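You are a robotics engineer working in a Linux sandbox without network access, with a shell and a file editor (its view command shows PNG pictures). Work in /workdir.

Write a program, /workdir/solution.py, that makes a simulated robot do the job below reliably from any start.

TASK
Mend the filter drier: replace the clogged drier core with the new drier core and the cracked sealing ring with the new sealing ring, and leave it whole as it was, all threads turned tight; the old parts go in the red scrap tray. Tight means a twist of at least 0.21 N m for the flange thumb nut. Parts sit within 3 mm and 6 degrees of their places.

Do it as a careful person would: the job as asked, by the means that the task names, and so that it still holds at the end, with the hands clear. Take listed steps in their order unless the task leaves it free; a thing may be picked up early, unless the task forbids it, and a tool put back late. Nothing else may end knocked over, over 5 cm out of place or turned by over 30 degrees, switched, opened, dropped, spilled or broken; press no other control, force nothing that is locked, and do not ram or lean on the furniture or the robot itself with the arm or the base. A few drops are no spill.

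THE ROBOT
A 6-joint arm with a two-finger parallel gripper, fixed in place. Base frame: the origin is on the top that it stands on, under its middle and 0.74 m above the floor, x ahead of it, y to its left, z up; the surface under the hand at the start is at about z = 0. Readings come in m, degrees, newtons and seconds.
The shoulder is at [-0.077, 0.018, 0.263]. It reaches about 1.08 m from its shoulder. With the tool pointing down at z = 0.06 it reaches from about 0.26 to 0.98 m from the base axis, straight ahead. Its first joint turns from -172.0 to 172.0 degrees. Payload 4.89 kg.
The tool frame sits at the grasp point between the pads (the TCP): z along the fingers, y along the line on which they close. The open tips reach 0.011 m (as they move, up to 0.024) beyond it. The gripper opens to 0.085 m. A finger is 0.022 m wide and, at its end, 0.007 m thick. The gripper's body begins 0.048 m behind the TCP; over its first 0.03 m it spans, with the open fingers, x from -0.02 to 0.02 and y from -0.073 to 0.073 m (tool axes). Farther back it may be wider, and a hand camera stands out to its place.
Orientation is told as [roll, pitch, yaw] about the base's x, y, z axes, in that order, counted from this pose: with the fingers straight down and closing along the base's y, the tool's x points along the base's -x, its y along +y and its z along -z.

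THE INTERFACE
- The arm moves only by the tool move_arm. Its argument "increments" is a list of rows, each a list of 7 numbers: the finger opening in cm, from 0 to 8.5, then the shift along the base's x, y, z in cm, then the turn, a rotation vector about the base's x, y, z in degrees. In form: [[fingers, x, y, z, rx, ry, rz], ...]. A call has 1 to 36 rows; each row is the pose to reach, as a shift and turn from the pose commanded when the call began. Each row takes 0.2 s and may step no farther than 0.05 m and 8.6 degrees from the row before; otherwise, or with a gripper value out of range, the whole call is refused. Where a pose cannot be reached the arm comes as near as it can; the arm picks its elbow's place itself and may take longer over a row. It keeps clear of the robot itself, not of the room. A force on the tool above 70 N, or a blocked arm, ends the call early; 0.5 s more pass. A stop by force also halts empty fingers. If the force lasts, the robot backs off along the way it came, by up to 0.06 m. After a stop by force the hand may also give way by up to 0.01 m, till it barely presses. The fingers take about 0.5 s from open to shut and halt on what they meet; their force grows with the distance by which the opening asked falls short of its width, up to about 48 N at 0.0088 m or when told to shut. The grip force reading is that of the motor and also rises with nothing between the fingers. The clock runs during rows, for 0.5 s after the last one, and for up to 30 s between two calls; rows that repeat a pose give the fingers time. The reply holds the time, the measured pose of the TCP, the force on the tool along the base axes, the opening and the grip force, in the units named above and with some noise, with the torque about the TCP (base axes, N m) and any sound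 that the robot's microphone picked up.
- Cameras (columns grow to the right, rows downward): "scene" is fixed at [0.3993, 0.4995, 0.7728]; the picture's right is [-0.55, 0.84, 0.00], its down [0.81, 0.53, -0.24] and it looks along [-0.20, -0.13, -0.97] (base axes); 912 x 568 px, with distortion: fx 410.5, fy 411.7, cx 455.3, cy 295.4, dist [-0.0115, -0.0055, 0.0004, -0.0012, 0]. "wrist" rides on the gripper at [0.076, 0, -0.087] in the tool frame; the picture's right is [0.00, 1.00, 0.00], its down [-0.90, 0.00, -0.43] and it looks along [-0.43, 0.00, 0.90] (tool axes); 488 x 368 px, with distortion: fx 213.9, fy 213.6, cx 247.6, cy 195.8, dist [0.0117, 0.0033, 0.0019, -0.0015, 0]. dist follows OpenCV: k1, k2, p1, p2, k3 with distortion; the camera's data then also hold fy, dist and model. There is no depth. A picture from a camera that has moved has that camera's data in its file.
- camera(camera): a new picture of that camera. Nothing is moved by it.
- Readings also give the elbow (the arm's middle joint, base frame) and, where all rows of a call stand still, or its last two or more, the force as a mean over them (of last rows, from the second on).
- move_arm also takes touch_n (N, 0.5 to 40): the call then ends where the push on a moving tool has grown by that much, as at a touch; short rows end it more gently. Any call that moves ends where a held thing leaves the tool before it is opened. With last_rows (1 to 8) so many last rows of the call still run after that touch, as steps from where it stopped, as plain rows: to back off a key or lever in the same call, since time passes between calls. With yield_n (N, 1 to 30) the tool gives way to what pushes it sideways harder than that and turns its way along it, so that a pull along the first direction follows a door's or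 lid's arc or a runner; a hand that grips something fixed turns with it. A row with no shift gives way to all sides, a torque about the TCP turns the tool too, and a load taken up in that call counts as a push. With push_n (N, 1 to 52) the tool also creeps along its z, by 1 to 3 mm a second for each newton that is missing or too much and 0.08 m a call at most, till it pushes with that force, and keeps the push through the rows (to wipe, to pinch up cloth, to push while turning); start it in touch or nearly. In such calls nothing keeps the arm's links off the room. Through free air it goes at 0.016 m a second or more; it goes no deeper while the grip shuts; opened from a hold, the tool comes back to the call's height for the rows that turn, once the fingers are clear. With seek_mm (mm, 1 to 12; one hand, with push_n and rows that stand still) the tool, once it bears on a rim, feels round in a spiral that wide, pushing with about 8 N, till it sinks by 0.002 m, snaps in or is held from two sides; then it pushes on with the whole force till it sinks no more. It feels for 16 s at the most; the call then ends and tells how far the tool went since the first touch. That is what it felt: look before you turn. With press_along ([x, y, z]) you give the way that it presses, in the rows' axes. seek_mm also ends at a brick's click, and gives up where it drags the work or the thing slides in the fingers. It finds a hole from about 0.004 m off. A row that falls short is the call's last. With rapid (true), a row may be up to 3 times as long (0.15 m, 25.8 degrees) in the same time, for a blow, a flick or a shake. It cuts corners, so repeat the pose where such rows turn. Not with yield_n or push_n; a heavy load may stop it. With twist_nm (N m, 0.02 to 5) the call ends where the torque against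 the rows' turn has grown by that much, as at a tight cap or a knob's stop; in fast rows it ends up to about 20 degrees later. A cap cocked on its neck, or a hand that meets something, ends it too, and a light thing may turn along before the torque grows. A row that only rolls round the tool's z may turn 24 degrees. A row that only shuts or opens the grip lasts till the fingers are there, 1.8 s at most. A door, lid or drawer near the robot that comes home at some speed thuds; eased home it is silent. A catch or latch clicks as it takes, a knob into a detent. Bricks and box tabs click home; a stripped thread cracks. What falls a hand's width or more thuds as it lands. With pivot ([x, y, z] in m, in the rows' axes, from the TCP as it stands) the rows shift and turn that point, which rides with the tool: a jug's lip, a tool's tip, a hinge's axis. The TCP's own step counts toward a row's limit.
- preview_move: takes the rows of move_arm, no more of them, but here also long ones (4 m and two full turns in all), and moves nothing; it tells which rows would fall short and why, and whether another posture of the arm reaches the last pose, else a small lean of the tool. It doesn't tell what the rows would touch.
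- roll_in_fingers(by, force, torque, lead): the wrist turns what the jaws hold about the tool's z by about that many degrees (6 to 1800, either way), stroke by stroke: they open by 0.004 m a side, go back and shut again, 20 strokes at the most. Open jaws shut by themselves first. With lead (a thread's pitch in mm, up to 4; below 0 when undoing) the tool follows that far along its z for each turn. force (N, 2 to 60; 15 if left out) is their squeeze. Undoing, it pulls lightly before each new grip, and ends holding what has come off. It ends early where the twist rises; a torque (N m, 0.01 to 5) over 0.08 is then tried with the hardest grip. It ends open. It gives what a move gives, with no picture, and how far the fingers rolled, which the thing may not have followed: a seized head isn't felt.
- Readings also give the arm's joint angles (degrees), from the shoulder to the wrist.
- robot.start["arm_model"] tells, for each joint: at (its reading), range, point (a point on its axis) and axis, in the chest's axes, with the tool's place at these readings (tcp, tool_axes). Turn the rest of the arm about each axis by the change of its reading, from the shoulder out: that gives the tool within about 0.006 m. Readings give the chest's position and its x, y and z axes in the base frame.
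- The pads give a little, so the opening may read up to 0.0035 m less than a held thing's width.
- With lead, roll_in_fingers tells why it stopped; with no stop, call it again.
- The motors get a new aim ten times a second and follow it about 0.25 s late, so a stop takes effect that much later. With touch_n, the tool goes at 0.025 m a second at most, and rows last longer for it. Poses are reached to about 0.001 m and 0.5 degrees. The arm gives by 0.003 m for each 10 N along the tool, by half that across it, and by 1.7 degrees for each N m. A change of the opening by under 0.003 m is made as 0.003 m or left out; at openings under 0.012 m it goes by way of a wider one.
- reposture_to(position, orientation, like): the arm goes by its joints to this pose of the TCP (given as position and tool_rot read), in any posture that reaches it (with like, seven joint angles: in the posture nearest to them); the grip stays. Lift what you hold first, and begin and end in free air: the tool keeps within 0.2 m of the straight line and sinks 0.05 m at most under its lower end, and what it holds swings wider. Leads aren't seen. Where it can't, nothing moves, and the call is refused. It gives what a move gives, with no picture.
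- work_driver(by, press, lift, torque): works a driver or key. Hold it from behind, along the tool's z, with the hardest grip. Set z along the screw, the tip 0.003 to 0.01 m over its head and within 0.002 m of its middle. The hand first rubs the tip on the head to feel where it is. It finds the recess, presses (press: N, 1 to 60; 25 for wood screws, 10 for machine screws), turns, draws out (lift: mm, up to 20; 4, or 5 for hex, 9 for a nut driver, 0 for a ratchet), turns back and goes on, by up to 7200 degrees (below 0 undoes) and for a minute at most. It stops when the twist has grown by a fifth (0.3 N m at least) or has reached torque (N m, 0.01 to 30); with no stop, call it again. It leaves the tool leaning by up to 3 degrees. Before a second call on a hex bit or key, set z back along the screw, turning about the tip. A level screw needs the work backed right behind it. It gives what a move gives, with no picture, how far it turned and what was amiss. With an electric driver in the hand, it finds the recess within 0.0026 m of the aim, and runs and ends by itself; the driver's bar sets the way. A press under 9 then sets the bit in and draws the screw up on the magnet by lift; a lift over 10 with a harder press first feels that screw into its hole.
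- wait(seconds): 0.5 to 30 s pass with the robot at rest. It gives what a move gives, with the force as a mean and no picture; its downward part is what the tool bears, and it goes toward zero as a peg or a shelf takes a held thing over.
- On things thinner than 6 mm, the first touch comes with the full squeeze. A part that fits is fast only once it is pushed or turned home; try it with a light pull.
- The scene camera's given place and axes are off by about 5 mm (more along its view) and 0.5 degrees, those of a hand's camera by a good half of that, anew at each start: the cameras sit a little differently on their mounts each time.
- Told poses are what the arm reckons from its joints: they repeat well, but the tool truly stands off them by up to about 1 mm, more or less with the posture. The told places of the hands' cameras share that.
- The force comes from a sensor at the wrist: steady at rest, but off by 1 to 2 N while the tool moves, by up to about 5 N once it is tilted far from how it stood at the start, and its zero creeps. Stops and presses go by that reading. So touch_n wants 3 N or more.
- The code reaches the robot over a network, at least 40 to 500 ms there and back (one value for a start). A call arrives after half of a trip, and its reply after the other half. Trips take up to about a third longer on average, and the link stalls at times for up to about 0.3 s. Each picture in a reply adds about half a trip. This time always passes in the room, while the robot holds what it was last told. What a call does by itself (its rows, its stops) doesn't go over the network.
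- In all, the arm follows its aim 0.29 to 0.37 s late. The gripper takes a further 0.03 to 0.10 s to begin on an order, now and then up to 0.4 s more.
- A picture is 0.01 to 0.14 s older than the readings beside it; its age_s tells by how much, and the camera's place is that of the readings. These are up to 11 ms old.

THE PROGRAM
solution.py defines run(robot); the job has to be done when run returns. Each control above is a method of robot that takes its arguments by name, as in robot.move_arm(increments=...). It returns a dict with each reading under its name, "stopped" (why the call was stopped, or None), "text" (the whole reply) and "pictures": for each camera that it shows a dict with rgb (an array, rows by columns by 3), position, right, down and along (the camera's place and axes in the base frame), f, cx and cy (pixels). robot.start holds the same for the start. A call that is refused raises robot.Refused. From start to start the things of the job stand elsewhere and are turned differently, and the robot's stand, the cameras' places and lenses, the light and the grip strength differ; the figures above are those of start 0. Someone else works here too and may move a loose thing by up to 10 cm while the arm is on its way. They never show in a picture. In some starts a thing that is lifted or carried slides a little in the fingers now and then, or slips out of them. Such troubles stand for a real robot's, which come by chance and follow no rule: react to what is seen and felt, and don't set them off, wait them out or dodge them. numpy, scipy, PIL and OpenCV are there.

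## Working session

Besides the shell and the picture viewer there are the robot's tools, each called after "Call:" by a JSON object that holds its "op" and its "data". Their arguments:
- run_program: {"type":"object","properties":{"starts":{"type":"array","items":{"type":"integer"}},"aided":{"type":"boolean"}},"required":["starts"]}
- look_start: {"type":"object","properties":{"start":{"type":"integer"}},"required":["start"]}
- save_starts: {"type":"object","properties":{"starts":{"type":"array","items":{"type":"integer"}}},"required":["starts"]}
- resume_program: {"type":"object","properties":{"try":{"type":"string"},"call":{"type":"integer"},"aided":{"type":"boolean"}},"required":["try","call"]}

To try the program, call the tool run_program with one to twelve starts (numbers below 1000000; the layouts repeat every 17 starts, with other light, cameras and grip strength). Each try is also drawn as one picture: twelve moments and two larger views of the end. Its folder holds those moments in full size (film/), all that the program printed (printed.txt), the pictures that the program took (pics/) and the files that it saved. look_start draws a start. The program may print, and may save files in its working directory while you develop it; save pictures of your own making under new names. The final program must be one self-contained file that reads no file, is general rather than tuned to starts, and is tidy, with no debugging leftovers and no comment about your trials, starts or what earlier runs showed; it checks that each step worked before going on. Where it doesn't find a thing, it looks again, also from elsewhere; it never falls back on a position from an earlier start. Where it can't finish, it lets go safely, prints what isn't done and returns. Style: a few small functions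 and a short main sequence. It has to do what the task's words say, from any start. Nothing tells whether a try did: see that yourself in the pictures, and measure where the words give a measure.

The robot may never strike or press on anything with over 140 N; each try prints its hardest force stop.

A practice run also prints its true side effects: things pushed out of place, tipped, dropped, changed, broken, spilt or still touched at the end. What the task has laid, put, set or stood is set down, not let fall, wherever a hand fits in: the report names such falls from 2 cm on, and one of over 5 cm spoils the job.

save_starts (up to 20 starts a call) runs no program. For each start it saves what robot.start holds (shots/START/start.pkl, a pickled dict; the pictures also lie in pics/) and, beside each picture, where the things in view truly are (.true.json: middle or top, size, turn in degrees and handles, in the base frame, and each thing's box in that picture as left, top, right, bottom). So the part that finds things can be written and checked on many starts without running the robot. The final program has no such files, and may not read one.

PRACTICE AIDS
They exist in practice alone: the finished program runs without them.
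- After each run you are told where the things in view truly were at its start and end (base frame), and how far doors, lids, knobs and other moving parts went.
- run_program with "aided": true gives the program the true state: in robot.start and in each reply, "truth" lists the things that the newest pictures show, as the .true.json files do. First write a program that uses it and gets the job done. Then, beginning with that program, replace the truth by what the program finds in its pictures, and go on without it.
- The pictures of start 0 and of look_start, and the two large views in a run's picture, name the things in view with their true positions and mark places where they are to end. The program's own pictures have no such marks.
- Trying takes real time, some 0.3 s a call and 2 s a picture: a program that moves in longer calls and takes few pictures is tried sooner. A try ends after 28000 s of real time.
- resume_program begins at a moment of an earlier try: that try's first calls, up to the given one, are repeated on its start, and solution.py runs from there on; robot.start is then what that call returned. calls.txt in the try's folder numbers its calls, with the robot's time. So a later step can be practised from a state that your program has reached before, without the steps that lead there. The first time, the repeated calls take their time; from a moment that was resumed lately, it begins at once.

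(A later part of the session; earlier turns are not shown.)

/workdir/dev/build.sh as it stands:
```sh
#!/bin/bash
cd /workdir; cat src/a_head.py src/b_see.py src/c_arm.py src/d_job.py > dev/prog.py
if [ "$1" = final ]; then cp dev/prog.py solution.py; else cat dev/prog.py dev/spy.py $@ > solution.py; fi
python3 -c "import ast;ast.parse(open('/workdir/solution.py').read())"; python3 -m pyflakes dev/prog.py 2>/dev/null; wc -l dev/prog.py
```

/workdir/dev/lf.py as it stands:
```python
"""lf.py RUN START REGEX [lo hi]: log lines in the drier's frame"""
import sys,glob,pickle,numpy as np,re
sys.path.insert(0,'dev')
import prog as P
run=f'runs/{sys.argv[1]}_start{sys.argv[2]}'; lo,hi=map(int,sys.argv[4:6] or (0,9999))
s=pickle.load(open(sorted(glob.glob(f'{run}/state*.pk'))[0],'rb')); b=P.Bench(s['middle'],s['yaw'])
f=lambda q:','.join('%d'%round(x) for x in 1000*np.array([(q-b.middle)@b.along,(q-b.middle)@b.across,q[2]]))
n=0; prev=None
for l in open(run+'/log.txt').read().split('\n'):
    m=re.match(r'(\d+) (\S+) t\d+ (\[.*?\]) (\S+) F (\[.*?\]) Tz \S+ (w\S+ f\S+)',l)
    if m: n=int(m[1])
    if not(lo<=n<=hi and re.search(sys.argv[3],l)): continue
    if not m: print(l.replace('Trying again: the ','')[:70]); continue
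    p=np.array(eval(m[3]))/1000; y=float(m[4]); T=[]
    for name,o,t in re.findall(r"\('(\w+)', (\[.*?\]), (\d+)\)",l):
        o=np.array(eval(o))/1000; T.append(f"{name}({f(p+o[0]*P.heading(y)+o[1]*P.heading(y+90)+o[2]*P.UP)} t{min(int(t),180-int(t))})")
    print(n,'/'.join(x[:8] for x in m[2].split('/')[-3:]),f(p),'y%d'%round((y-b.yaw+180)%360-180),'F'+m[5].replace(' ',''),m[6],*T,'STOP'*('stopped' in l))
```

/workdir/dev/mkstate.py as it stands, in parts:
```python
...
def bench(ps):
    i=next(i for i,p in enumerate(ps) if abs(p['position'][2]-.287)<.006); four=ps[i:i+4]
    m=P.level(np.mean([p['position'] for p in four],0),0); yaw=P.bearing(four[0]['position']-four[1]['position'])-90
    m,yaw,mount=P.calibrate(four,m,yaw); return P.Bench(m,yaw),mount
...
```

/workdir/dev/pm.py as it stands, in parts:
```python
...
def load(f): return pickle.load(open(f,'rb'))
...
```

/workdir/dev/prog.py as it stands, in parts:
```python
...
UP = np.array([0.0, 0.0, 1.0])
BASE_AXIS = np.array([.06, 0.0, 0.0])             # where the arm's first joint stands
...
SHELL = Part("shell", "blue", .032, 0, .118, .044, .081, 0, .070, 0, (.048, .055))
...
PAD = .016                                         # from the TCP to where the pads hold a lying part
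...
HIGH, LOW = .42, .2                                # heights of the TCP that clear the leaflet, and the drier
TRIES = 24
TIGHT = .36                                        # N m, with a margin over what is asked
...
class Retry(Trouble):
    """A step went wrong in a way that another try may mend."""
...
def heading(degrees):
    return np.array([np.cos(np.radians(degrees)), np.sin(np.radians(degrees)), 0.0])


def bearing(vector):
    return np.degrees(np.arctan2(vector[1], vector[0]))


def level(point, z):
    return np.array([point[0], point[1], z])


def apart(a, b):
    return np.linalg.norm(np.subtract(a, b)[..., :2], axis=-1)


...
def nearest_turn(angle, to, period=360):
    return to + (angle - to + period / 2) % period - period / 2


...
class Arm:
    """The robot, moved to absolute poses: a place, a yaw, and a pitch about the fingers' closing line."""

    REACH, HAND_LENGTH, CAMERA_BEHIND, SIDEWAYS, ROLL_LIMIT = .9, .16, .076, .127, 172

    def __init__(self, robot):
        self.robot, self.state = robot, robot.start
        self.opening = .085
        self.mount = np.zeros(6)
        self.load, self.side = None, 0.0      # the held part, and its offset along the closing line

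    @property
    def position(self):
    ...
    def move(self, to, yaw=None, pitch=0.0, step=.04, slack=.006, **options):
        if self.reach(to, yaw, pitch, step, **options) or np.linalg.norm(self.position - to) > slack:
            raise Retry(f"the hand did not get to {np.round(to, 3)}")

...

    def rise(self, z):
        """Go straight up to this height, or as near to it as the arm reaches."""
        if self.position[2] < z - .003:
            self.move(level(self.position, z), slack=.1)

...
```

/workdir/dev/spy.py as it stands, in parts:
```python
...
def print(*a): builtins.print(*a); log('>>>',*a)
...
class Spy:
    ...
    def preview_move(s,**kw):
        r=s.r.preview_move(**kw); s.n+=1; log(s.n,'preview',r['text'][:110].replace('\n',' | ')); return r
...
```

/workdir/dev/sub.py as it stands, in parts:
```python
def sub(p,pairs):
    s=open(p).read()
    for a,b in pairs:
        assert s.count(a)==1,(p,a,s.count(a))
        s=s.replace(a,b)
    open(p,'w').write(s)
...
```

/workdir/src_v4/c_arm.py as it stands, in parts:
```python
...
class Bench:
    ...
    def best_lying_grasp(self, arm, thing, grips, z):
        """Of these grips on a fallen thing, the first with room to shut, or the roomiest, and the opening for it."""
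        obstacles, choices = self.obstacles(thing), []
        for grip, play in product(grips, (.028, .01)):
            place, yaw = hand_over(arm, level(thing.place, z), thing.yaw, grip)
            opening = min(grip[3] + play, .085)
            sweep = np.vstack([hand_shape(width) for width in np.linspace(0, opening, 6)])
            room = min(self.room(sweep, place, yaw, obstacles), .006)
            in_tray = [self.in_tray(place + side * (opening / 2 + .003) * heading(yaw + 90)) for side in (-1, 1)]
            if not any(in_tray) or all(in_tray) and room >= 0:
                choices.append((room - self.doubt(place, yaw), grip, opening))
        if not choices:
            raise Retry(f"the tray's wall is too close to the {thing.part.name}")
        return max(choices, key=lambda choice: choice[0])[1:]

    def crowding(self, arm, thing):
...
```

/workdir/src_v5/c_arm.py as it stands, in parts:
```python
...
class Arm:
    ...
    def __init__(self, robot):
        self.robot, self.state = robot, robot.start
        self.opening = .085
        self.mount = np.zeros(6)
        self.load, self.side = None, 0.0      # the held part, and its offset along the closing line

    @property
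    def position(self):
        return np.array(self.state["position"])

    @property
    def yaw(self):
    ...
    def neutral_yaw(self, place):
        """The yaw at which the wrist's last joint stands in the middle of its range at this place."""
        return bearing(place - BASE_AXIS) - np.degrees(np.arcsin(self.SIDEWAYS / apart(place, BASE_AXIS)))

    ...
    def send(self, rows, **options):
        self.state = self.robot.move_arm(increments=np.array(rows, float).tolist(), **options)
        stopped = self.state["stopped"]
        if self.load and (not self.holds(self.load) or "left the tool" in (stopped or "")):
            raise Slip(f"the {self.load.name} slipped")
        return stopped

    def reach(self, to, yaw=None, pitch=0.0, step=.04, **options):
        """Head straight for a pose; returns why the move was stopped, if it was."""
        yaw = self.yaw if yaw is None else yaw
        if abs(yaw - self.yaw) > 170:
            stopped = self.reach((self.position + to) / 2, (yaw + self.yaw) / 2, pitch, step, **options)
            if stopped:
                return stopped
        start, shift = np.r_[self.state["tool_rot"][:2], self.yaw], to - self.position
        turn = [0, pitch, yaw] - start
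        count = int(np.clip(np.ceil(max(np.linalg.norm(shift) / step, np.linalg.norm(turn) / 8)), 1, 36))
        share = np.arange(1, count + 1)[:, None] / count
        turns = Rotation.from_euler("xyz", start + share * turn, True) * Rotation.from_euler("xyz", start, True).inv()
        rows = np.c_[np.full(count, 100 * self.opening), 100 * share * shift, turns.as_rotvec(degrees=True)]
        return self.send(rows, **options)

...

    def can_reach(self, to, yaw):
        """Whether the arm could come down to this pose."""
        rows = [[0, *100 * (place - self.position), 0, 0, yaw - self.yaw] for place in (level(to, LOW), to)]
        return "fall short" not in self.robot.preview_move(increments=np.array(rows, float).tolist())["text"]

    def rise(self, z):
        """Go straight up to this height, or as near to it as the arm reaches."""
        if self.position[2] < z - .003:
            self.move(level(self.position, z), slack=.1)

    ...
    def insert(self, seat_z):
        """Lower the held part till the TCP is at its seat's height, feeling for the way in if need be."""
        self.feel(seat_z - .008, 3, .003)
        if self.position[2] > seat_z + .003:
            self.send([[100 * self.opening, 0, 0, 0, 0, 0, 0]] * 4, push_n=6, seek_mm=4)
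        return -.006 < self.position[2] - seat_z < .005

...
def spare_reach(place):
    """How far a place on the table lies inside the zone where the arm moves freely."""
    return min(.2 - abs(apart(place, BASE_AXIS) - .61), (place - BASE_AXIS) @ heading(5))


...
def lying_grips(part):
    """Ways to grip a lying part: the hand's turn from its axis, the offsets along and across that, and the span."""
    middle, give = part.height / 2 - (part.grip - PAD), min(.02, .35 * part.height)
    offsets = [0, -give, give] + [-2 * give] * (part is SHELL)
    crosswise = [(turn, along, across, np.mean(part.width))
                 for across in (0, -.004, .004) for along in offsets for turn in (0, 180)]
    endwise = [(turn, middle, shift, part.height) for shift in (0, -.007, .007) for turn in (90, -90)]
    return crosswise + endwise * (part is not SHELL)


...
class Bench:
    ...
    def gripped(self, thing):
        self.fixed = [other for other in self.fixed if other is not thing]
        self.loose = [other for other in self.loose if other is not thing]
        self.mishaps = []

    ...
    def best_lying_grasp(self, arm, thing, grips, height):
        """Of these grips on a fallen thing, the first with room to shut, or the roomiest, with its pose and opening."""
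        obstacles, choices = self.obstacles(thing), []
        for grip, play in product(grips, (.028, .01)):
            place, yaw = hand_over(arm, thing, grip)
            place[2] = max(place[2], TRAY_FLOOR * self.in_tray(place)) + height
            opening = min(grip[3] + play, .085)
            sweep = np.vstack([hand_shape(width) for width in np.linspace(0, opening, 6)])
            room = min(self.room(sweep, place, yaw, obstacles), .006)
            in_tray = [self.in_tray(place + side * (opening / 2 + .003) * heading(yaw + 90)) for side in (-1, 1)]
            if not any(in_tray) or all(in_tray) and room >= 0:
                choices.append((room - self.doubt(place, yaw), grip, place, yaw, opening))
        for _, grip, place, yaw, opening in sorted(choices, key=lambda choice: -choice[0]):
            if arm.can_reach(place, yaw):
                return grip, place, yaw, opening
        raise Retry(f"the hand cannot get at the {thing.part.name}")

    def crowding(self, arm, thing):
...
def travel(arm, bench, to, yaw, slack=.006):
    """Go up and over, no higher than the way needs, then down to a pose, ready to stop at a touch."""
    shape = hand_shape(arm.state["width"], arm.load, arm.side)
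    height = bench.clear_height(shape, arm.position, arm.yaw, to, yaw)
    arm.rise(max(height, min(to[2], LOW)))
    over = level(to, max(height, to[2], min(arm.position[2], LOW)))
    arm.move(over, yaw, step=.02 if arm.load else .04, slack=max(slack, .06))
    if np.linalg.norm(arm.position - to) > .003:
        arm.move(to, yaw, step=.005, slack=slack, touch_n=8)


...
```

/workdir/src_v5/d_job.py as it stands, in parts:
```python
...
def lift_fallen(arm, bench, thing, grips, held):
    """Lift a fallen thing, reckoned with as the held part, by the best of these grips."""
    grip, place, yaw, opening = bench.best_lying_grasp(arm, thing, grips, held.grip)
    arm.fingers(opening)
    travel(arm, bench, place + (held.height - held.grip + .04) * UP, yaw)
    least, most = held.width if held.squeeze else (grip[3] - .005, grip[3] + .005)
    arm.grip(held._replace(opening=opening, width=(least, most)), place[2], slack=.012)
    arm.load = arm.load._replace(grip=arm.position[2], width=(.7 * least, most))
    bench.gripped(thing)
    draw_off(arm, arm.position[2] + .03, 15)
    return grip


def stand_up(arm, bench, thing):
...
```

```bash
cd /workdir && python3 - <<'E'
import sys; sys.path.insert(0,'dev')
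from sub import sub, between
sub('src/c_arm.py',[
("""        self.load, self.side = None, 0.0      # the held part, and its offset along the closing line

    @property
    def position(self):
        return np.array(self.state["position"])
""","""        self.load, self.side = None, 0.0      # the held part, and its offset along the closing line
        self.lean = np.zeros(3)               # where to and by how many degrees the wrist leans to reach farther

    @property
    def position(self):
        return self.state["position"] - PAD * np.radians(self.lean)
"""),
("""    def reach(self, to, yaw=None""","""    def rows(self, to, yaw, pitch=0.0, step=.04):
        start, shift = np.r_[self.state["tool_rot"][:2], self.yaw], to - self.position
        turn = [self.lean @ heading(yaw - 90), self.lean @ heading(yaw) + pitch, yaw] - start
        count = int(np.clip(np.ceil(max(np.linalg.norm(shift) / step, np.linalg.norm(turn) / 8)), 1, 36))
        share = np.arange(1, count + 1)[:, None] / count
        turns = Rotation.from_euler("xyz", start + share * turn, True) * Rotation.from_euler("xyz", start, True).inv()
        return np.c_[np.full(count, 100 * self.opening), 100 * share * shift, turns.as_rotvec(degrees=True)].tolist()

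    def reach(self, to, yaw=None"""),
("""                return stopped
        start, shift = np.r_[self.state["tool_rot"][:2], self.yaw], to - self.position
        turn = [0, pitch, yaw] - start
        count = int(np.clip(np.ceil(max(np.linalg.norm(shift) / step, np.linalg.norm(turn) / 8)), 1, 36))
        share = np.arange(1, count + 1)[:, None] / count
        turns = Rotation.from_euler("xyz", start + share * turn, True) * Rotation.from_euler("xyz", start, True).inv()
        rows = np.c_[np.full(count, 100 * self.opening), 100 * share * shift, turns.as_rotvec(degrees=True)]
        return self.send(rows, **options)
""","""                return stopped
        return self.send(self.rows(to, yaw, pitch, step), **options)
"""),
('''    def can_reach(self, to, yaw):
        """Whether the arm could come down to this pose."""
        rows = [[0, *100 * (place - self.position), 0, 0, yaw - self.yaw] for place in (level(to, LOW), to)]
        return "fall short" not in self.robot.preview_move(increments=np.array(rows, float).tolist())["text"]
''','''    def lean_for(self, to, inward):
        """Choose the least lean of the wrist that lets the hand get to this place and down to the table."""
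        for angle in (0, 10, 20, 30, 0):
            self.lean = angle * heading(inward)
            rows = [self.rows(place, (self.yaw + self.neutral_yaw(to)) / 2)[-1] for place in (to, level(to, .025))]
            if "fall short" not in self.robot.preview_move(increments=rows)["text"]:
                break
'''),
("""    offsets = [0, -give, give] + [-2 * give] * (part is SHELL)
    crosswise = [(turn, along, across, np.mean(part.width))
                 for across in (0, -.004, .004) for along in offsets for turn in (0, 180)]
""","""    crosswise = [(turn, along, across, np.mean(part.width))
                 for across in (0, -.004, .004) for along in (0, -give, give) for turn in (0, 180)]
"""),
("""        for _, grip, place, yaw, opening in sorted(choices, key=lambda choice: -choice[0]):
            if arm.can_reach(place, yaw):
                return grip, place, yaw, opening
        raise Retry(f"the hand cannot get at the {thing.part.name}")
""","""        if not choices:
            raise Retry(f"the hand cannot get at the {thing.part.name}")
        return max(choices, key=lambda choice: choice[0])[1:]
"""),
("""    arm.rise(max(height, min(to[2], LOW)))
""","""    arm.rise(max(height, min(to[2], LOW)))
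    arm.lean = np.zeros(3)
    if spare_reach(to) < 0 and to[2] < LOW and not arm.load:
        arm.lean_for(to, bearing(bench.middle - to))
"""),
])
sub('src/d_job.py',[
("""    bench.gripped(thing)
    return nearest_turn(yaw - thing.yaw, 0, 180)
""","""    bench.gripped(thing)
    if arm.lean.any():
        raise Retry(f"the {part.name} has to be brought nearer")
    return nearest_turn(yaw - thing.yaw, 0, 180)
""")])
E
diff src_v4/c_arm.py src_v5/c_arm.py | head -60; python3 dev/resume2.py 1 072:553:268 064:2005:348 && dev/build.sh dev/state.py
```

```text
63a64,68
>     def can_reach(self, to, yaw):
>         """Whether the arm could come down to this pose."""
>         rows = [[0, *100 * (place - self.position), 0, 0, yaw - self.yaw] for place in (level(to, LOW), to)]
>         return "fall short" not in self.robot.preview_move(increments=np.array(rows, float).tolist())["text"]
> 
165a171
>     offsets = [0, -give, give] + [-2 * give] * (part is SHELL)
167c173
<                  for across in (0, -.004, .004) for along in (0, -give, give) for turn in (0, 180)]
---
>                  for across in (0, -.004, .004) for along in offsets for turn in (0, 180)]
172,173c178,179
< def hand_over(arm, place, yaw, grip):
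<     """The TCP's place and yaw for this grip on a part that lies there in that direction."""
---
> def hand_over(arm, thing, grip):
>     """The place under the TCP and the hand's yaw for this grip on a fallen thing."""
175,177c181,183
<     neutral = arm.neutral_yaw(place)
<     roll = np.clip(nearest_turn(yaw + turn - neutral, 0), 4 - arm.ROLL_LIMIT, arm.ROLL_LIMIT - 4)
<     return place + along * heading(yaw) + across * heading(yaw + 90), neutral + roll
---
>     neutral = arm.neutral_yaw(thing.place)
>     roll = np.clip(nearest_turn(thing.yaw + turn - neutral, 0), 4 - arm.ROLL_LIMIT, arm.ROLL_LIMIT - 4)
>     return thing.place + along * leaning(thing.yaw, 90 + thing.tilt) + across * heading(thing.yaw + 90), neutral + roll
292,293c298,299
<     def best_lying_grasp(self, arm, thing, grips, z):
<         """Of these grips on a fallen thing, the first with room to shut, or the roomiest, and the opening for it."""
---
>     def best_lying_grasp(self, arm, thing, grips, height):
>         """Of these grips on a fallen thing, the first with room to shut, or the roomiest, with its pose and opening."""
296c302,303
<             place, yaw = hand_over(arm, level(thing.place, z), thing.yaw, grip)
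---
>             place, yaw = hand_over(arm, thing, grip)
>             place[2] = max(place[2], TRAY_FLOOR * self.in_tray(place)) + height
302,305c309,313
<                 choices.append((room - self.doubt(place, yaw), grip, opening))
<         if not choices:
<             raise Retry(f"the tray's wall is too close to the {thing.part.name}")
<         return max(choices, key=lambda choice: choice[0])[1:]
---
>                 choices.append((room - self.doubt(place, yaw), grip, place, yaw, opening))
>         for _, grip, place, yaw, opening in sorted(choices, key=lambda choice: -choice[0]):
>             if arm.can_reach(place, yaw):
>                 return grip, place, yaw, opening
>         raise Retry(f"the hand cannot get at the {thing.part.name}")
351c359
<     arm.move(over, yaw, slack=max(slack, .06))
---
>     arm.move(over, yaw, step=.02 if arm.load else .04, slack=max(slack, .06))
072:553:268 795.1 tighten the far nut
064:2005:348 960.0 fit the shell
1286 dev/prog.py
```

Call:
{"op": "resume_program", "data": {"try": "072_start553", "call": 268, "aided": true}}

```text
start 553: the program ran to its end; ended at 1830 s after 861 calls; force stops 0; side effects: none; picture: runs/073_start553/film.png
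truly, at the start (base frame, m): new drier core middle [0.3, -0.419, 0.038], turned 22.0 degrees; new sealing ring middle [0.306, -0.302, 0.004], turned -102.0 degrees; drier shell middle [0.28, -0.59, 0.103], turned -90.0 degrees; flange thumb nut middle [0.28, -0.534, 0.058], turned -90.0 degrees; flange thumb nut middle [0.28, -0.646, 0.058], turned -90.0 degrees; scrap top [0.28, -0.85, 0.004], turned -90.0 degrees; drier leaflet middle [0.644, -0.59, 0.243], turned -90.0 degrees
truly, at the end (base frame, m): 
Trying again: the hand did not get to [-0.026 -0.466  0.056].
Trying again: the hand did not get to [-0.026 -0.465  0.056].
Trying again: the hand did not get to [-0.026 -0.466  0.056].
Trying again: the hand did not get to [-0.026 -0.466  0.056].
Trying again: the hand did not get to [-0.026 -0.465  0.056].
Trying again: the hand did not get to [-0.026 -0.466  0.056].
Trying again: the hand did not get to [-0.026 -0.466  0.056].
Trying again: the hand did not get to [-0.026 -0.466  0.056].
Trying again: the hand did not get to [-0.026 -0.465  0.056].
Trying again: the hand did not get to [-0.026 -0.465  0.056].
Trying again: the hand did not get to [-0.026 -0.465  0.056].
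Trying again: the hand did not get to [-0.026 -0.466  0.056].
Trying again: the hand did not get to [-0.026 -0.465  0.056].
Trying again: the hand did not get to [-0.026 -0.465  0.056].
Trying again: the hand did not get to [-0.026 -0.465  0.056].
Trying again: the hand did not get to [-0.026 -0.465  0.056].
Trying again: the hand did not get to [-0.026 -0.465  0.056].
Trying again: the hand did not get to [-0.026 -0.465  0.056].
Trying again: the hand did not get to [-0.026 -0.466  0.056].
Trying again: the hand did not get to [-0.026 -0.466  0.056].
Trying again: the hand did not get to [-0.026 -0.465  0.056].
Trying again: the hand did not get to [-0.026 -0.466  0.056].
Trying again: the hand did not get to [-0.026 -0.466  0.056].
Trying again: the hand did not get to [-0.026 -0.465  0.056].
Stopped: no try to tighten the far nut worked.
Not done: take the near nut off, take the far nut off, take the shell off, scrap the clogged core, scrap the cracked ring, fit the new ring, fit the new core, fit the shell, tighten the far nut, tighten the near nut.
```

Call:
{"op": "resume_program", "data": {"try": "064_start2005", "call": 348, "aided": true}}

```text
start 2005: the program ran to its end; ended at 1311 s after 203 calls; force stops 0; side effects: none; picture: runs/074_start2005/film.png
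truly, at the start (base frame, m): new drier core middle [0.333, -0.414, 0.038], turned -4.0 degrees; new sealing ring middle [0.412, -0.725, 0.004], turned 127.0 degrees; drier shell middle [0.28, -0.59, 0.103], turned -90.0 degrees; flange thumb nut middle [0.28, -0.534, 0.058], turned -90.0 degrees; flange thumb nut middle [0.28, -0.646, 0.058], turned -90.0 degrees; scrap top [0.28, -0.85, 0.004], turned -90.0 degrees; drier leaflet middle [0.644, -0.59, 0.243], turned -90.0 degrees
truly, at the end (base frame, m): drier shell middle [0.28, -0.589, 0.103], turned 90.0 degrees; flange thumb nut middle [0.22, -0.46, 0.008], turned 132.0 degrees; flange thumb nut middle [0.22, -0.72, 0.008], turned -58.0 degrees; clogged drier core middle [0.28, -0.878, 0.042], turned -90.0 degrees; cracked sealing ring middle [0.28, -0.808, 0.008], turned -87.0 degrees; scrap top [0.28, -0.85, 0.004], turned -90.0 degrees; drier leaflet middle [0.644, -0.59, 0.243], turned -90.0 degrees; red scrap tray middle [0.28, -0.85, 0.015], turned -90.0 degrees
Trying again: the hand did not get to [-0.013 -0.567  0.2  ].
Trying again: the hand did not get to [-0.013 -0.567  0.2  ].
Trying again: the shell had to be put right.
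Trying again: the shell slipped.
Trying again: the shell had to be put right.
Trying again: the shell slipped.
Trying again: the shell has moved.
Not done: take the near nut off, take the far nut off, take the shell off, scrap the clogged core, scrap the cracked ring, fit the new ring, fit the new core, tighten the far nut, tighten the near nut.
```

```bash
cd /workdir && grep -v SHOT runs/073_start553/log.txt | sed -n 5,34p | cut -c1-230; echo; grep -v SHOT runs/074_start2005/log.txt | sed -n 9,24p | cut -c1-230
```

```text
=== step tighten the far nut call 5
6 fit_nut/start_nut/pick_up/fingers t808 [310.4, -589.2, 329.6] 180 F [0, 0, 0] Tz 0.02 w40.0 f0  
7 preview would fall short: row 1, 2 (row 1: the arm would meet the robot's body; short by 0.043 m and 3.0 degrees; no c
8 preview would fall short: row 1, 2 (row 1: the arm would meet the robot's body; short by 0.018 m and 1.0 degrees; no c
9 preview every row is in reach
10 fit_nut/start_nut/pick_up/look_closer/travel/move t812 [147.0, -527.1, 264.8] -70 F [0, -1, 0] Tz 0.02 w40.0 f0  
11 fit_nut/start_nut/pick_up/look_closer/travel/move t816 [-17.8, -465.7, 199.8] 40 F [0, -1, -1] Tz -0.01 w40.0 f0  
12 fit_nut/start_nut/pick_up/look_closer/travel/move t821 [-16.5, -465.3, 91.3] 40 F [0, -1, 0] Tz 0.01 w40.0 f0  
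14 preview would fall short: row 1, 2 (row 1: the arm would meet the robot's body; short by 0.062 m and 60.0 degrees; no 
15 preview would fall short: row 1, 2 (row 1: the arm would meet the robot's body; short by 0.047 m and 45.0 degrees; ano
16 preview every row is in reach
17 fit_nut/start_nut/pick_up/stand_up/look_down_on/travel/move t824 [-20.4, -473.4, 91.1] 23 F [0, -1, 0] Tz -0.01 w40.0 f0  ['out of reach, approached as far as the arm can: row 3 (row 3: the arm would meet the robot']
18 fit_nut/start_nut/pick_up/stand_up/look_down_on/travel/move t825 [-20.4, -473.3, 91.3] 23 F [0, -1, 0] Tz -0.01 w40.0 f0  ['out of reach, approached as far as the arm can: row 1 (row 1: the arm would meet the robot']
20 preview would fall short: row 1, 2 (row 1: the arm would meet the robot's body; short by 0.072 m and 70.0 degrees; no 
21 preview would fall short: row 1, 2 (row 1: the arm would meet the robot's body; short by 0.071 m and 68.0 degrees; ano
22 preview would fall short: row 1, 2 (row 1: the arm would meet the robot's body; short by 0.068 m and 66.0 degrees; ano
23 preview every row is in reach
24 fit_nut/start_nut/pick_up/stand_up/look_down_on/travel/move t827 [-20.4, -473.3, 91.2] 23 F [0, -1, 0] Tz -0.01 w40.0 f0  ['out of reach, approached as far as the arm can: row 1 (row 1: the arm would meet the robot']
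25 fit_nut/start_nut/pick_up/stand_up/look_down_on/travel/move t828 [-20.5, -473.3, 91.2] 23 F [0, -1, 0] Tz -0.01 w40.0 f0  ['out of reach, approached as far as the arm can: row 1 (row 1: the arm would meet the robot']
27 fit_nut/start_nut/pick_up/stand_up/lift_fallen/fingers t830 [-20.5, -473.2, 91.2] 23 F [0, -1, 0] Tz -0.02 w56.0 f0  
28 preview would fall short: row 1, 2 (row 1: the arm would meet the robot's body; short by 0.036 m and 69.0 degrees; no 
29 preview would fall short: row 1, 2 (row 1: the arm would meet the robot's body; short by 0.035 m and 68.0 degrees; no 
30 preview every row is in reach
31 fit_nut/start_nut/pick_up/stand_up/lift_fallen/travel/move t832 [-20.5, -473.3, 91.2] 23 F [0, -1, 0] Tz -0.01 w56.0 f0  ['out of reach, approached as far as the arm can: row 1 (row 1: the arm would meet the robot']
32 fit_nut/start_nut/pick_up/stand_up/lift_fallen/travel/move t833 [-20.5, -473.2, 91.2] 23 F [0, -1, 0] Tz -0.02 w56.0 f0  ['out of reach, approached as far as the arm can: row 1 (row 1: the arm would meet the robot']
>>> Trying again: the hand did not get to [-0.026 -0.466  0.056].
33 let_go/release/fingers t834 [-20.4, -473.2, 91.2] 23 F [0, -1, 0] Tz 0.0 w56.0 f0  
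34 let_go/rise/move t836 [-20.4, -472.6, 201.1] 23 F [0, -2, -1] Tz -0.02 w56.0 f0  
35 let_go/fingers t837 [-20.6, -472.7, 200.9] 23 F [0, -1, -1] Tz -0.02 w59.9 f0  
36 survey/survey/travel/move t840 [250.9, -589.9, 329.8] -0 F [0, 0, 1] Tz 0.01 w59.9 f0  

12 fit_shell/take/pick_up/stand_up/look_down_on/travel/move t975 [-15.1, -641.0, 247.5] -108 F [0, 0, 0] Tz -0.02 w69.8 f0  
14 fit_shell/take/pick_up/stand_up/look_down_on/travel/move t976 [-24.3, -640.4, 247.1] -108 F [0, 0, 0] Tz -0.02 w69.8 f0  ['out of reach, approached as far as the arm can: row 1 (row 1: the arm would meet the robot']
15 fit_shell/take/pick_up/stand_up/look_down_on/travel/move t977 [-25.5, -640.1, 247.2] -108 F [0, 0, 1] Tz -0.02 w69.8 f0  ['out of reach, approached as far as the arm can: row 1 (row 1: the arm would meet the robot']
17 fit_shell/take/pick_up/stand_up/lift_fallen/fingers t980 [-25.4, -640.2, 247.2] -108 F [0, 0, 1] Tz -0.02 w80.0 f0  
18 preview would fall short: row 1, 2 (row 1: the arm would meet the robot's body; short by 0.16 m and 1.0 degrees; anoth
19 preview every row is in reach
20 fit_shell/take/pick_up/stand_up/lift_fallen/travel/move t981 [-25.4, -640.2, 247.2] -108 F [0, 0, 1] Tz -0.02 w80.0 f0  ['out of reach, approached as far as the arm can: row 1 (row 1: the arm would meet the robot']
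>>> Trying again: the hand did not get to [-0.013 -0.567  0.2  ].
21 let_go/release/fingers t982 [-25.4, -640.2, 247.2] -108 F [0, 0, 1] Tz -0.02 w80.0 f0  
22 let_go/fingers t984 [-25.4, -640.2, 247.2] -108 F [0, 0, 1] Tz -0.02 w60.1 f0  
23 survey/survey/travel/move t987 [309.7, -590.2, 329.8] 180 F [-1, 0, 1] Tz -0.01 w60.1 f0  
   seen [('thumb nut', [220, -720, 0], ''), ('thumb nut', [219, -460, 0], ''), ('shell', [44, -573, 0], '')] tray [ 279. -846.    0.] 90 missing []
25 fit_shell/take/pick_up/fingers t990 [309.2, -590.3, 329.8] 180 F [-1, 0, 1] Tz -0.01 w69.8 f0  
26 fit_shell/take/pick_up/look_closer/travel/move t993 [44.5, -648.8, 200.7] -90 F [0, 0, 1] Tz 0.0 w69.8 f0  
28 fit_shell/take/pick_up/look_closer/travel/move t995 [11.1, -645.6, 199.7] -90 F [0, 0, 0] Tz 0.0 w69.8 f0  
30 fit_shell/take/pick_up/look_closer/travel/move t996 [9.2, -645.0, 199.8] -90 F [0, 0, 1] Tz -0.01 w69.8 f0  
```

```bash
cd /workdir && python3 - <<'E'
import sys; sys.path.insert(0,'dev')
from sub import sub, between
s=open('src/c_arm.py').read()
a=s.index("    def rows(self"); b=s.index("    def reach(self")
s=s[:a]+s[b:]
a=s.index("    def lean_for(self"); b=s.index("    def rise(self")
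s=s[:a]+s[b:]
open('src/c_arm.py','w').write(s)
sub('src/c_arm.py',[
("""        self.lean = np.zeros(3)               # where to and by how many degrees the wrist leans to reach farther
""",""),
("""        return self.state["position"] - PAD * np.radians(self.lean)

    @property
    def yaw(self):
        joints = self.state["joint angles"]
        return nearest_turn(self.state["tool_rot"][2], joints[0] - joints[-1])
""","""        return np.array(self.state["position"])

    @property
    def angles(self):
        tool, joints = Rotation.from_euler("xyz", self.state["tool_rot"], True), self.state["joint angles"]
        roll, pitch, yaw = (Rotation.from_rotvec(-self.lean(self.position), True) * tool).as_euler("xyz", True)
        return np.array([roll, pitch, nearest_turn(yaw, joints[0] - joints[-1])])

    @property
    def yaw(self):
        return self.angles[2]

    def lean(self, place):
        \"\"\"The rotation vector by which the hand leans out to a place that it does not reach upright.\"\"\"
        offset = level(place - BASE_AXIS, 0)
        within = np.clip(np.linalg.norm(offset), .3, self.REACH + .005) * heading(max(bearing(offset), self.SWING_LIMIT))
        return np.degrees(np.cross(UP, within - offset) / max(.25, 2 * apart(within, offset)))
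"""),
("""    REACH, HAND_LENGTH, CAMERA_BEHIND, SIDEWAYS, ROLL_LIMIT = .9, .16, .076, .127, 172
""","""    REACH, HAND_LENGTH, CAMERA_BEHIND, SIDEWAYS = .9, .16, .076, .127
    ROLL_LIMIT, SWING_LIMIT = 172, -93
"""),
("""        return self.send(self.rows(to, yaw, pitch, step), **options)
""","""        start, end = np.array([self.position, self.angles, self.lean(self.position)]), [to, [0, pitch, yaw], self.lean(to)]
        shift, turn, lean = np.linalg.norm(end - start, axis=1)
        count = int(np.clip(np.ceil(max(shift / step, (turn + lean) / 8)), 1, 36))
        places, angles, leans = np.linspace(start, end, count + 1, axis=1)
        tools = Rotation.from_rotvec(leans, True) * Rotation.from_euler("xyz", angles, True)
        rows = np.c_[100 * (places - places[0]), (tools * tools[0].inv()).as_rotvec(degrees=True)]
        return self.send([[100 * self.opening, *row] for row in rows[1:]], **options)
"""),
("""    arm.lean = np.zeros(3)
    if spare_reach(to) < 0 and to[2] < LOW and not arm.load:
        arm.lean_for(to, bearing(bench.middle - to))
""",""),
])
sub('src/d_job.py',[("    if arm.lean.any():\n","    if np.linalg.norm(arm.lean(place)) > 1:\n")])
E
dev/build.sh dev/state.py; awk 'length>120{print FILENAME": "FNR}' dev/prog.py
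python3 - <<'E'
import glob,pickle,numpy as np,sys
sys.path.insert(0,'/workdir/dev'); import prog as P
o=set()
for f in glob.glob('/workdir/shots/*/start.pkl'):
    p=np.array(pickle.load(open(f,'rb'))['position']); o.add((round(P.bearing(p-P.BASE_AXIS)),round(float(P.apart(p,P.BASE_AXIS)),2),round(float(p[2]),2)))
print(sorted(o))
E
```

```text
1284 dev/prog.py
dev/prog.py: 395
dev/prog.py: 427
[(-116, 0.8, 0.45), (-114, 0.8, 0.45), (-111, 0.8, 0.45), (-103, 0.79, 0.38), (-103, 0.79, 0.39), (-101, 0.58, 0.37), (-94, 0.54, 0.38), (-93, 0.46, 0.36), (-93, 0.48, 0.4), (-92, 0.5, 0.38), (-92, 0.56, 0.4), (-89, 0.54, 0.44), (-87, 0.55, 0.43), (-86, 0.6, 0.41), (-84, 0.5, 0.4), (-84, 0.54, 0.38), (-83, 0.6, 0.4), (-80, 0.55, 0.42), (-79, 0.42, 0.41), (-75, 0.42, 0.34), (-75, 0.42, 0.35), (-74, 0.45, 0.42), (-74, 0.52, 0.4), (-72, 0.43, 0.43), (-71, 0.51, 0.36), (-71, 0.51, 0.41), (-68, 0.56, 0.35), (-66, 0.48, 0.41), (-59, 0.56, 0.36), (-57, 0.52, 0.39), (-56, 0.44, 0.35), (-54, 0.4, 0.44), (-54, 0.55, 0.38), (-54, 0.55, 0.43), (-54, 0.57, 0.38), (-53, 0.46, 0.37), (-48, 0.58, 0.35), (-47, 0.41, 0.4), (-41, 0.43, 0.34), (-41, 0.51, 0.39), (-41, 0.59, 0.4), (-40, 0.41, 0.41), (-40, 0.44, 0.34), (-35, 0.5, 0.34), (-32, 0.45, 0.43), (-29, 0.39, 0.4), (-29, 0.47, 0.44), (-28, 0.39, 0.4), (-27, 0.4, 0.4), (-25, 0.52, 0.34), (-16, 0.43, 0.42), (-13, 0.56, 0.44), (-12, 0.47, 0.38), (-8, 0.5, 0.34), (-8, 0.54, 0.37), (-7, 0.39, 0.42), (-4, 0.51, 0.41), (-2, 0.45, 0.39), (5, 0.4, 0.41), (6, 0.49, 0.43), (6, 0.55, 0.34), (13, 0.48, 0.44), (13, 0.51, 0.41), (16, 0.57, 0.35), (21, 0.48, 0.4), (21, 0.48, 0.41), (23, 0.45, 0.36), (31, 0.53, 0.39), (34, 0.47, 0.37), (36, 0.54, 0.43), (40, 0.47, 0.38), (45, 0.39, 0.38), (45, 0.53, 0.37), (46, 0.44, 0.38), (48, 0.54, 0.35), (52, 0.5, 0.34),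 (54, 0.55, 0.43), (56, 0.41, 0.4), (57, 0.6, 0.35), (58, 0.55, 0.43), (59, 0.51, 0.43), (61, 0.51, 0.35), (64, 0.41, 0.37), (64, 0.61, 0.36), (70, 0.48, 0.35), (72, 0.52, 0.36), (73, 0.45, 0.43), (73, 0.61, 0.35), (76, 0.57, 0.44), (78, 0.51, 0.43), (79, 0.5, 0.41), (80, 0.43, 0.4), (81, 0.48, 0.41), (81, 0.54, 0.34), (81, 0.55, 0.4), (86, 0.5, 0.43), (90, 0.6, 0.42), (91, 0.56, 0.4), (92, 0.49, 0.34), (93, 0.51, 0.37), (96, 0.56, 0.38), (97, 0.58, 0.37), (103, 0.5, 0.4), (103, 0.56, 0.44), (107, 0.46, 0.44), (108, 0.58, 0.38), (109, 0.49, 0.36), (109, 0.5, 0.39), (110, 0.58, 0.41), (116, 0.5, 0.35), (116, 0.5, 0.53), (117, 0.58, 0.34), (118, 0.52, 0.39), (118, 0.57, 0.39), (120, 0.51, 0.39), (120, 0.59, 0.53), (124, 0.59, 0.53), (125, 0.59, 0.53)]
```

```bash
cd /workdir && python3 - <<'E'
import sys; sys.path.insert(0,'dev')
from sub import sub, between
sub('src/c_arm.py',[
("""leans out to a place that it does not reach upright.\"\"\"
        offset = level(place - BASE_AXIS, 0)
        within = np.clip(np.linalg.norm(offset), .3, self.REACH + .005) * heading(max(bearing(offset), self.SWING_LIMIT))
        return np.degrees(np.cross(UP, within - offset) / max(.25, 2 * apart(within, offset)))
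""","""leans out to a low place that it does not reach upright.\"\"\"
        radius = np.clip(apart(place, BASE_AXIS), .3, self.REACH + .005)
        within = BASE_AXIS + radius * heading(max(bearing(place - BASE_AXIS), self.SWING_LIMIT))
        return np.degrees(np.cross(UP, within - place) / max(.25, 2 * apart(within, place))) * (place[2] < .3)
"""),
("""        start, end = np.array([self.position, self.angles, self.lean(self.position)]), [to, [0, pitch, yaw], self.lean(to)]
        shift, turn, lean = np.linalg.norm(end - start, axis=1)
        count = int(np.clip(np.ceil(max(shift / step, (turn + lean) / 8)), 1, 36))
""","""        start, end = (self.position, self.angles, self.lean(self.position)), (to, (0, pitch, yaw), self.lean(to))
        shift, *turns = np.subtract(end, start)
        count = int(np.clip(np.ceil(max(np.linalg.norm(shift) / step, np.abs(turns).sum() / 8)), 1, 36))
"""),
])
E
dev/build.sh dev/state.py; awk 'length>120{print FILENAME": "FNR}' dev/prog.py; sed -i 's/^TRIES = 24/TRIES = 5/' solution.py; sed -n 1,82p src/c_arm.py
```

```text
1284 dev/prog.py
# ---------------------------------------------------------------- moving

class Arm:
    """The robot, moved to absolute poses: a place, a yaw, and a pitch about the fingers' closing line."""

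    REACH, HAND_LENGTH, CAMERA_BEHIND, SIDEWAYS = .9, .16, .076, .127
    ROLL_LIMIT, SWING_LIMIT = 172, -93

    def __init__(self, robot):
        self.robot, self.state = robot, robot.start
        self.opening = .085
        self.mount = np.zeros(6)
        self.load, self.side = None, 0.0      # the held part, and its offset along the closing line

    @property
    def position(self):
        return np.array(self.state["position"])

    @property
    def angles(self):
        tool, joints = Rotation.from_euler("xyz", self.state["tool_rot"], True), self.state["joint angles"]
        roll, pitch, yaw = (Rotation.from_rotvec(-self.lean(self.position), True) * tool).as_euler("xyz", True)
        return np.array([roll, pitch, nearest_turn(yaw, joints[0] - joints[-1])])

    @property
    def yaw(self):
        return self.angles[2]

    def lean(self, place):
        """The rotation vector by which the hand leans out to a low place that it does not reach upright."""
        radius = np.clip(apart(place, BASE_AXIS), .3, self.REACH + .005)
        within = BASE_AXIS + radius * heading(max(bearing(place - BASE_AXIS), self.SWING_LIMIT))
        return np.degrees(np.cross(UP, within - place) / max(.25, 2 * apart(within, place))) * (place[2] < .3)

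    def neutral_yaw(self, place):
        """The yaw at which the wrist's last joint stands in the middle of its range at this place."""
        return bearing(place - BASE_AXIS) - np.degrees(np.arcsin(self.SIDEWAYS / apart(place, BASE_AXIS)))

    def look(self, camera="wrist"):
        picture = self.robot.camera(camera=camera)["pictures"][camera]
        return View(picture, self.mount) if camera == "wrist" else View(picture)

    @property
    def gripping(self):
        return self.state["width"] > self.opening + .001 and self.state["gripper_force"] > 8

    def holds(self, part):
        return self.gripping and part.width[0] < self.state["width"] < part.width[1]

    def send(self, rows, **options):
        self.state = self.robot.move_arm(increments=np.array(rows, float).tolist(), **options)
        stopped = self.state["stopped"]
        if self.load and (not self.holds(self.load) or "left the tool" in (stopped or "")):
            raise Slip(f"the {self.load.name} slipped")
        return stopped

    def reach(self, to, yaw=None, pitch=0.0, step=.04, **options):
        """Head straight for a pose; returns why the move was stopped, if it was."""
        yaw = self.yaw if yaw is None else yaw
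        if abs(yaw - self.yaw) > 170:
            stopped = self.reach((self.position + to) / 2, (yaw + self.yaw) / 2, pitch, step, **options)
            if stopped:
                return stopped
        start, end = (self.position, self.angles, self.lean(self.position)), (to, (0, pitch, yaw), self.lean(to))
        shift, *turns = np.subtract(end, start)
        count = int(np.clip(np.ceil(max(np.linalg.norm(shift) / step, np.abs(turns).sum() / 8)), 1, 36))
        places, angles, leans = np.linspace(start, end, count + 1, axis=1)
        tools = Rotation.from_rotvec(leans, True) * Rotation.from_euler("xyz", angles, True)
        rows = np.c_[100 * (places - places[0]), (tools * tools[0].inv()).as_rotvec(degrees=True)]
        return self.send([[100 * self.opening, *row] for row in rows[1:]], **options)

    def move(self, to, yaw=None, pitch=0.0, step=.04, slack=.006, **options):
        if self.reach(to, yaw, pitch, step, **options) or np.linalg.norm(self.position - to) > slack:
            raise Retry(f"the hand did not get to {np.round(to, 3)}")

    def rise(self, z):
        """Go straight up to this height, or as near to it as the arm reaches."""
        if self.position[2] < z - .003:
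            self.move(level(self.position, z), slack=.1)

    def settle(self, to, yaw):
        for _ in range(2):
```

Call:
{"op": "resume_program", "data": {"try": "072_start553", "call": 268, "aided": true}}

```text
start 553: the program ran to its end; ended at 1003 s after 117 calls; force stops 0; side effects: none; picture: runs/075_start553/film.png
truly, at the start (base frame, m): new drier core middle [0.3, -0.419, 0.038], turned 22.0 degrees; new sealing ring middle [0.306, -0.302, 0.004], turned -102.0 degrees; drier shell middle [0.28, -0.59, 0.103], turned -90.0 degrees; flange thumb nut middle [0.28, -0.534, 0.058], turned -90.0 degrees; flange thumb nut middle [0.28, -0.646, 0.058], turned -90.0 degrees; scrap top [0.28, -0.85, 0.004], turned -90.0 degrees; drier leaflet middle [0.644, -0.59, 0.243], turned -90.0 degrees
truly, at the end (base frame, m): 
Trying again: the hand did not get to [-0.026 -0.466  0.056].
Trying again: the hand did not get to [-0.026 -0.466  0.056].
Trying again: the hand did not get to [-0.027 -0.466  0.056].
Trying again: the hand did not get to [-0.026 -0.466  0.056].
Trying again: the hand did not get to [-0.026 -0.466  0.056].
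Stopped: no try to tighten the far nut worked.
Not done: take the near nut off, take the far nut off, take the shell off, scrap the clogged core, scrap the cracked ring, fit the new ring, fit the new core, fit the shell, tighten the far nut, tighten the near nut.
```

Call:
{"op": "resume_program", "data": {"try": "064_start2005", "call": 348, "aided": true}}

```text
start 2005: the program ran to its end; ended at 1154 s after 99 calls; force stops 0; side effects: none; picture: runs/076_start2005/film.png
truly, at the start (base frame, m): new drier core middle [0.333, -0.414, 0.038], turned -4.0 degrees; new sealing ring middle [0.412, -0.725, 0.004], turned 127.0 degrees; drier shell middle [0.28, -0.59, 0.103], turned -90.0 degrees; flange thumb nut middle [0.28, -0.534, 0.058], turned -90.0 degrees; flange thumb nut middle [0.28, -0.646, 0.058], turned -90.0 degrees; scrap top [0.28, -0.85, 0.004], turned -90.0 degrees; drier leaflet middle [0.644, -0.59, 0.243], turned -90.0 degrees
truly, at the end (base frame, m): drier shell middle [0.28, -0.59, 0.103], turned 90.0 degrees; flange thumb nut middle [0.22, -0.46, 0.008], turned 132.0 degrees; flange thumb nut middle [0.22, -0.72, 0.008], turned -58.0 degrees; clogged drier core middle [0.28, -0.878, 0.042], turned -90.0 degrees; cracked sealing ring middle [0.28, -0.808, 0.008], turned -87.0 degrees; scrap top [0.28, -0.85, 0.004], turned -90.0 degrees; drier leaflet middle [0.644, -0.59, 0.243], turned -90.0 degrees; red scrap tray middle [0.28, -0.85, 0.015], turned -90.0 degrees
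Trying again: the shell was not gripped.
Trying again: the shell had to be put right.
Not done: take the near nut off, take the far nut off, take the shell off, scrap the clogged core, scrap the cracked ring, fit the new ring, fit the new core, tighten the far nut, tighten the near nut.
```

```bash
cd /workdir && grep -v SHOT runs/075_start553/log.txt | sed -n 6,18p | cut -c20-260; echo; python3 dev/lf.py 076 2005 'grip|>>>|SHOT.*(closer|down|up$)' 0 60 | cut -c1-150
```

```text
/pick_up/fingers t808 [311.0, -590.8, 329.8] -180 F [0, 0, 0] Tz 0.03 w40.0 f0  
/pick_up/look_closer/travel/move t811 [143.4, -526.6, 265.1] -70 F [1, 0, 0] Tz 0.03 w40.0 f0  
/pick_up/look_closer/travel/move t815 [-22.2, -463.5, 199.6] 41 F [0, -2, 0] Tz -0.01 w40.0 f0  
/pick_up/look_closer/travel/move t820 [-22.0, -464.0, 101.8] 41 F [0, -1, 0] Tz 0.02 w40.0 f0  ['out of reach, approached as far as the arm can: row 21 (row 21: the arm would meet the rob']
t/pick_up/stand_up/look_down_on/travel/move t822 [-22.1, -464.0, 101.8] 41 F [0, 0, 0] Tz 0.03 w40.0 f0  ['out of reach, approached as far as the arm can: row 1 (row 1: the arm would meet the robot']
t/pick_up/stand_up/look_down_on/travel/move t823 [-22.1, -464.0, 101.8] 41 F [0, -1, 0] Tz 0.01 w40.0 f0  ['out of reach, approached as far as the arm can: row 1 (row 1: the arm would meet the robot']
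t/pick_up/stand_up/look_down_on/travel/move t824 [-22.1, -464.0, 101.8] 41 F [0, -1, 0] Tz 0.02 w40.0 f0  ['out of reach, approached as far as the arm can: row 1 (row 1: the arm would meet the robot']
t/pick_up/stand_up/look_down_on/travel/move t825 [-22.1, -464.0, 101.8] 41 F [0, -1, 0] Tz 0.02 w40.0 f0  ['out of reach, approached as far as the arm can: row 1 (row 1: the arm would meet the robot']
t/pick_up/stand_up/lift_fallen/fingers t827 [-22.1, -464.1, 101.8] 41 F [0, -1, 0] Tz 0.0 w56.0 f0  
t/pick_up/stand_up/lift_fallen/travel/move t828 [-22.0, -463.9, 101.7] 35 F [0, -1, 0] Tz 0.0 w56.0 f0  ['out of reach, approached as far as the arm can: row 2 (row 2: the arm would meet the robot']
t/pick_up/stand_up/lift_fallen/travel/move t830 [-22.0, -463.9, 101.7] 35 F [0, -1, 0] Tz 0.0 w56.0 f0  ['out of reach, approached as far as the arm can: row 1 (row 1: the arm would meet the robot']
he hand did not get to [-0.026 -0.466  0.056].
ingers t831 [-22.0, -463.9, 101.7] 35 F [0, -1, 0] Tz 0.01 w56.0 f0  

5 SHOT fit_shell/take/pick_up/look_closer
7 SHOT fit_shell/take/pick_up/look_closer
9 SHOT fit_shell/take/pick_up/look_closer
11 SHOT fit_shell/take/pick_up/look_closer
13 SHOT fit_shell/take/pick_up/stand_up/look_down_on
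15 SHOT fit_shell/take/pick_up/stand_up/look_down_on
19 lift_fal/grip/feel -23,-269,48 y90 F[0,0,1] w80.0 f0 shell(-23,-289,28 t86) 
20 lift_fal/grip/fingers -23,-269,48 y90 F[0,0,1] w51.9 f36 shell(-24,-289,27 t86) 
31 quarter_/grip/feel -189,95,55 y24 F[-1,2,-1] w82.7 f0 STOP
>>> shell was not gripped.
39 SHOT fit_shell/take/pick_up/look_closer
41 SHOT fit_shell/take/pick_up/look_closer
43 SHOT fit_shell/take/pick_up/look_closer
45 SHOT fit_shell/take/pick_up/look_closer
47 SHOT fit_shell/take/pick_up/stand_up/look_down_on
49 SHOT fit_shell/take/pick_up/stand_up/look_down_on
53 lift_fal/grip/feel -217,71,48 y-170 F[0,0,1] w79.6 f0 shell(-216,75,29 t86) 
54 lift_fal/grip/fingers -217,71,48 y-170 F[0,0,2] w50.7 f35 shell(-214,72,28 t86) 
```

```bash
cd /workdir && cat > dev/e16.py <<'E'
def run(robot):
    arm=Arm(robot); arm.move(np.array([.2,-.5,.25]),-90)
    def ok(r,b,z,ang,d):
        to=BASE_AXIS+r*heading(b)+z*UP
        rv=ang*np.cross(UP,heading(b+d))
        t=robot.preview_move(increments=[[6.0,*map(float,100*(to-arm.position)),*map(float,rv)]])['text']
        return 'fall short' not in t
    for z in (.025,.12):
      for r in (.3,.38,.47,.57,.7,.85):
        o=[]
        for ang,d in ((0,90),(15,90),(29,90),(29,60),(29,120),(20,0)) if z<.1 else ((0,90),(29,90)):
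            lo,hi=-130,-70
            for _ in range(6):
                m=(lo+hi)/2
                if ok(r,m,z,ang,d): hi=m
                else: lo=m
            o.append(round(hi))
        builtins.print(z,r,o)
E
dev/build.sh dev/e16.py
```

```text
1284 dev/prog.py
```

Call:
{"op": "resume_program", "data": {"try": "072_start553", "call": 268}}

```text
start 553: the program ran to its end; ended at 865 s after 289 calls; force stops 0; side effects: none; picture: runs/077_start553/film.png
truly, at the start (base frame, m): new drier core middle [0.3, -0.419, 0.038], turned 22.0 degrees; new sealing ring middle [0.306, -0.302, 0.004], turned -102.0 degrees; drier shell middle [0.28, -0.59, 0.103], turned -90.0 degrees; flange thumb nut middle [0.28, -0.534, 0.058], turned -90.0 degrees; flange thumb nut middle [0.28, -0.646, 0.058], turned -90.0 degrees; scrap top [0.28, -0.85, 0.004], turned -90.0 degrees; drier leaflet middle [0.644, -0.59, 0.243], turned -90.0 degrees
truly, at the end (base frame, m): 
0.025 0.3 [-82, -75, -103, -103, -70, -88]
0.025 0.38 [-87, -97, -107, -105, -100, -92]
0.025 0.47 [-92, -102, -110, -109, -108, -98]
0.025 0.57 [-101, -108, -115, -114, -113, -105]
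0.025 0.7 [-108, -113, -119, -119, -117, -111]
0.025 0.85 [-114, -119, -122, -122, -122, -70]
0.12 0.3 [-85, -105]
0.12 0.38 [-86, -106]
0.12 0.47 [-98, -107]
0.12 0.57 [-95, -109]
0.12 0.7 [-104, -115]
0.12 0.85 [-111, -121]
```

```bash
cd /workdir && python3 - <<'E'
import sys; sys.path.insert(0,'dev')
from sub import sub, between
sub('src/c_arm.py',[
("""    REACH, HAND_LENGTH, CAMERA_BEHIND, SIDEWAYS = .9, .16, .076, .127
    ROLL_LIMIT, SWING_LIMIT = 172, -93
""","""    REACH, HAND_LENGTH, CAMERA_BEHIND, SIDEWAYS, ROLL_LIMIT = .9, .16, .076, .127, 172
"""),
("""        within = BASE_AXIS + radius * heading(max(bearing(place - BASE_AXIS), self.SWING_LIMIT))
""","""        rightmost = -64 - 50 * radius         # farther round, the arm would meet the robot's body
        within = BASE_AXIS + radius * heading(max(bearing(place - BASE_AXIS), rightmost))
""")])
E
dev/build.sh dev/state.py; sed -i 's/^TRIES = 24/TRIES = 5/' solution.py;  python3 dev/lf.py 076 2005 '.' 20 33 | cut -c1-150
```

```text
1284 dev/prog.py
20 lift_fal/grip/fingers -23,-269,48 y90 F[0,0,1] w51.9 f36 shell(-24,-289,27 t86) 
21 lift_fal/draw_off/feel -24,-269,77 y90 F[0,0,-4] w51.9 f36 shell(-25,-289,56 t86) 
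22 travel/rise/move -23,-269,142 y90 F[0,0,-4] w51.9 f36 shell(-23,-290,120 t86) 
23 stand_up/travel/move -200,90,141 y24 F[-1,0,-4] w51.9 f36 shell(-219,83,120 t81) 
24 stand_up/travel/move -200,90,67 y24 F[0,0,-4] w51.9 f36 shell(-219,82,46 t81) 
25 stand_up/set_down/feel -200,90,52 y24 F[0,0,-4] w51.9 f36 shell(-219,83,31 t82) STOP
26 set_down/release/fingers -200,90,52 y24 F[0,0,0] w79.6 f0 shell(-216,76,29 t86) 
27 set_down/rise/move -201,90,114 y24 F[-1,0,0] w79.6 f0 
28 stand_up/quarter_/fingers -201,90,114 y24 F[-1,0,0] w79.6 f0 
29 stand_up/quarter_/move -200,89,107 y24 F[0,0,1] w82.7 f0 
30 stand_up/quarter_/move -188,95,103 y24 F[-1,2,0] w82.7 f0 
31 quarter_/grip/feel -189,95,55 y24 F[-1,2,-1] w82.7 f0 STOP
>>> shell was not gripped.
32 let_go/release/fingers -189,95,55 y24 F[-1,2,-1] w82.7 f0 
33 let_go/rise/move -190,95,200 y24 F[0,0,1] w82.7 f0 
```

Call:
{"op": "resume_program", "data": {"try": "072_start553", "call": 268, "aided": true}}

```text
start 553: the program ran to its end; ended at 1110 s after 107 calls; force stops 0; side effects: none; picture: runs/078_start553/film.png
truly, at the start (base frame, m): new drier core middle [0.3, -0.419, 0.038], turned 22.0 degrees; new sealing ring middle [0.306, -0.302, 0.004], turned -102.0 degrees; drier shell middle [0.28, -0.59, 0.103], turned -90.0 degrees; flange thumb nut middle [0.28, -0.534, 0.058], turned -90.0 degrees; flange thumb nut middle [0.28, -0.646, 0.058], turned -90.0 degrees; scrap top [0.28, -0.85, 0.004], turned -90.0 degrees; drier leaflet middle [0.644, -0.59, 0.243], turned -90.0 degrees
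truly, at the end (base frame, m): 
Trying again: the thumb nut had to be put right.
Not done: take the near nut off, take the far nut off, take the shell off, scrap the clogged core, scrap the cracked ring, fit the new ring, fit the new core, fit the shell, tighten the near nut.
```

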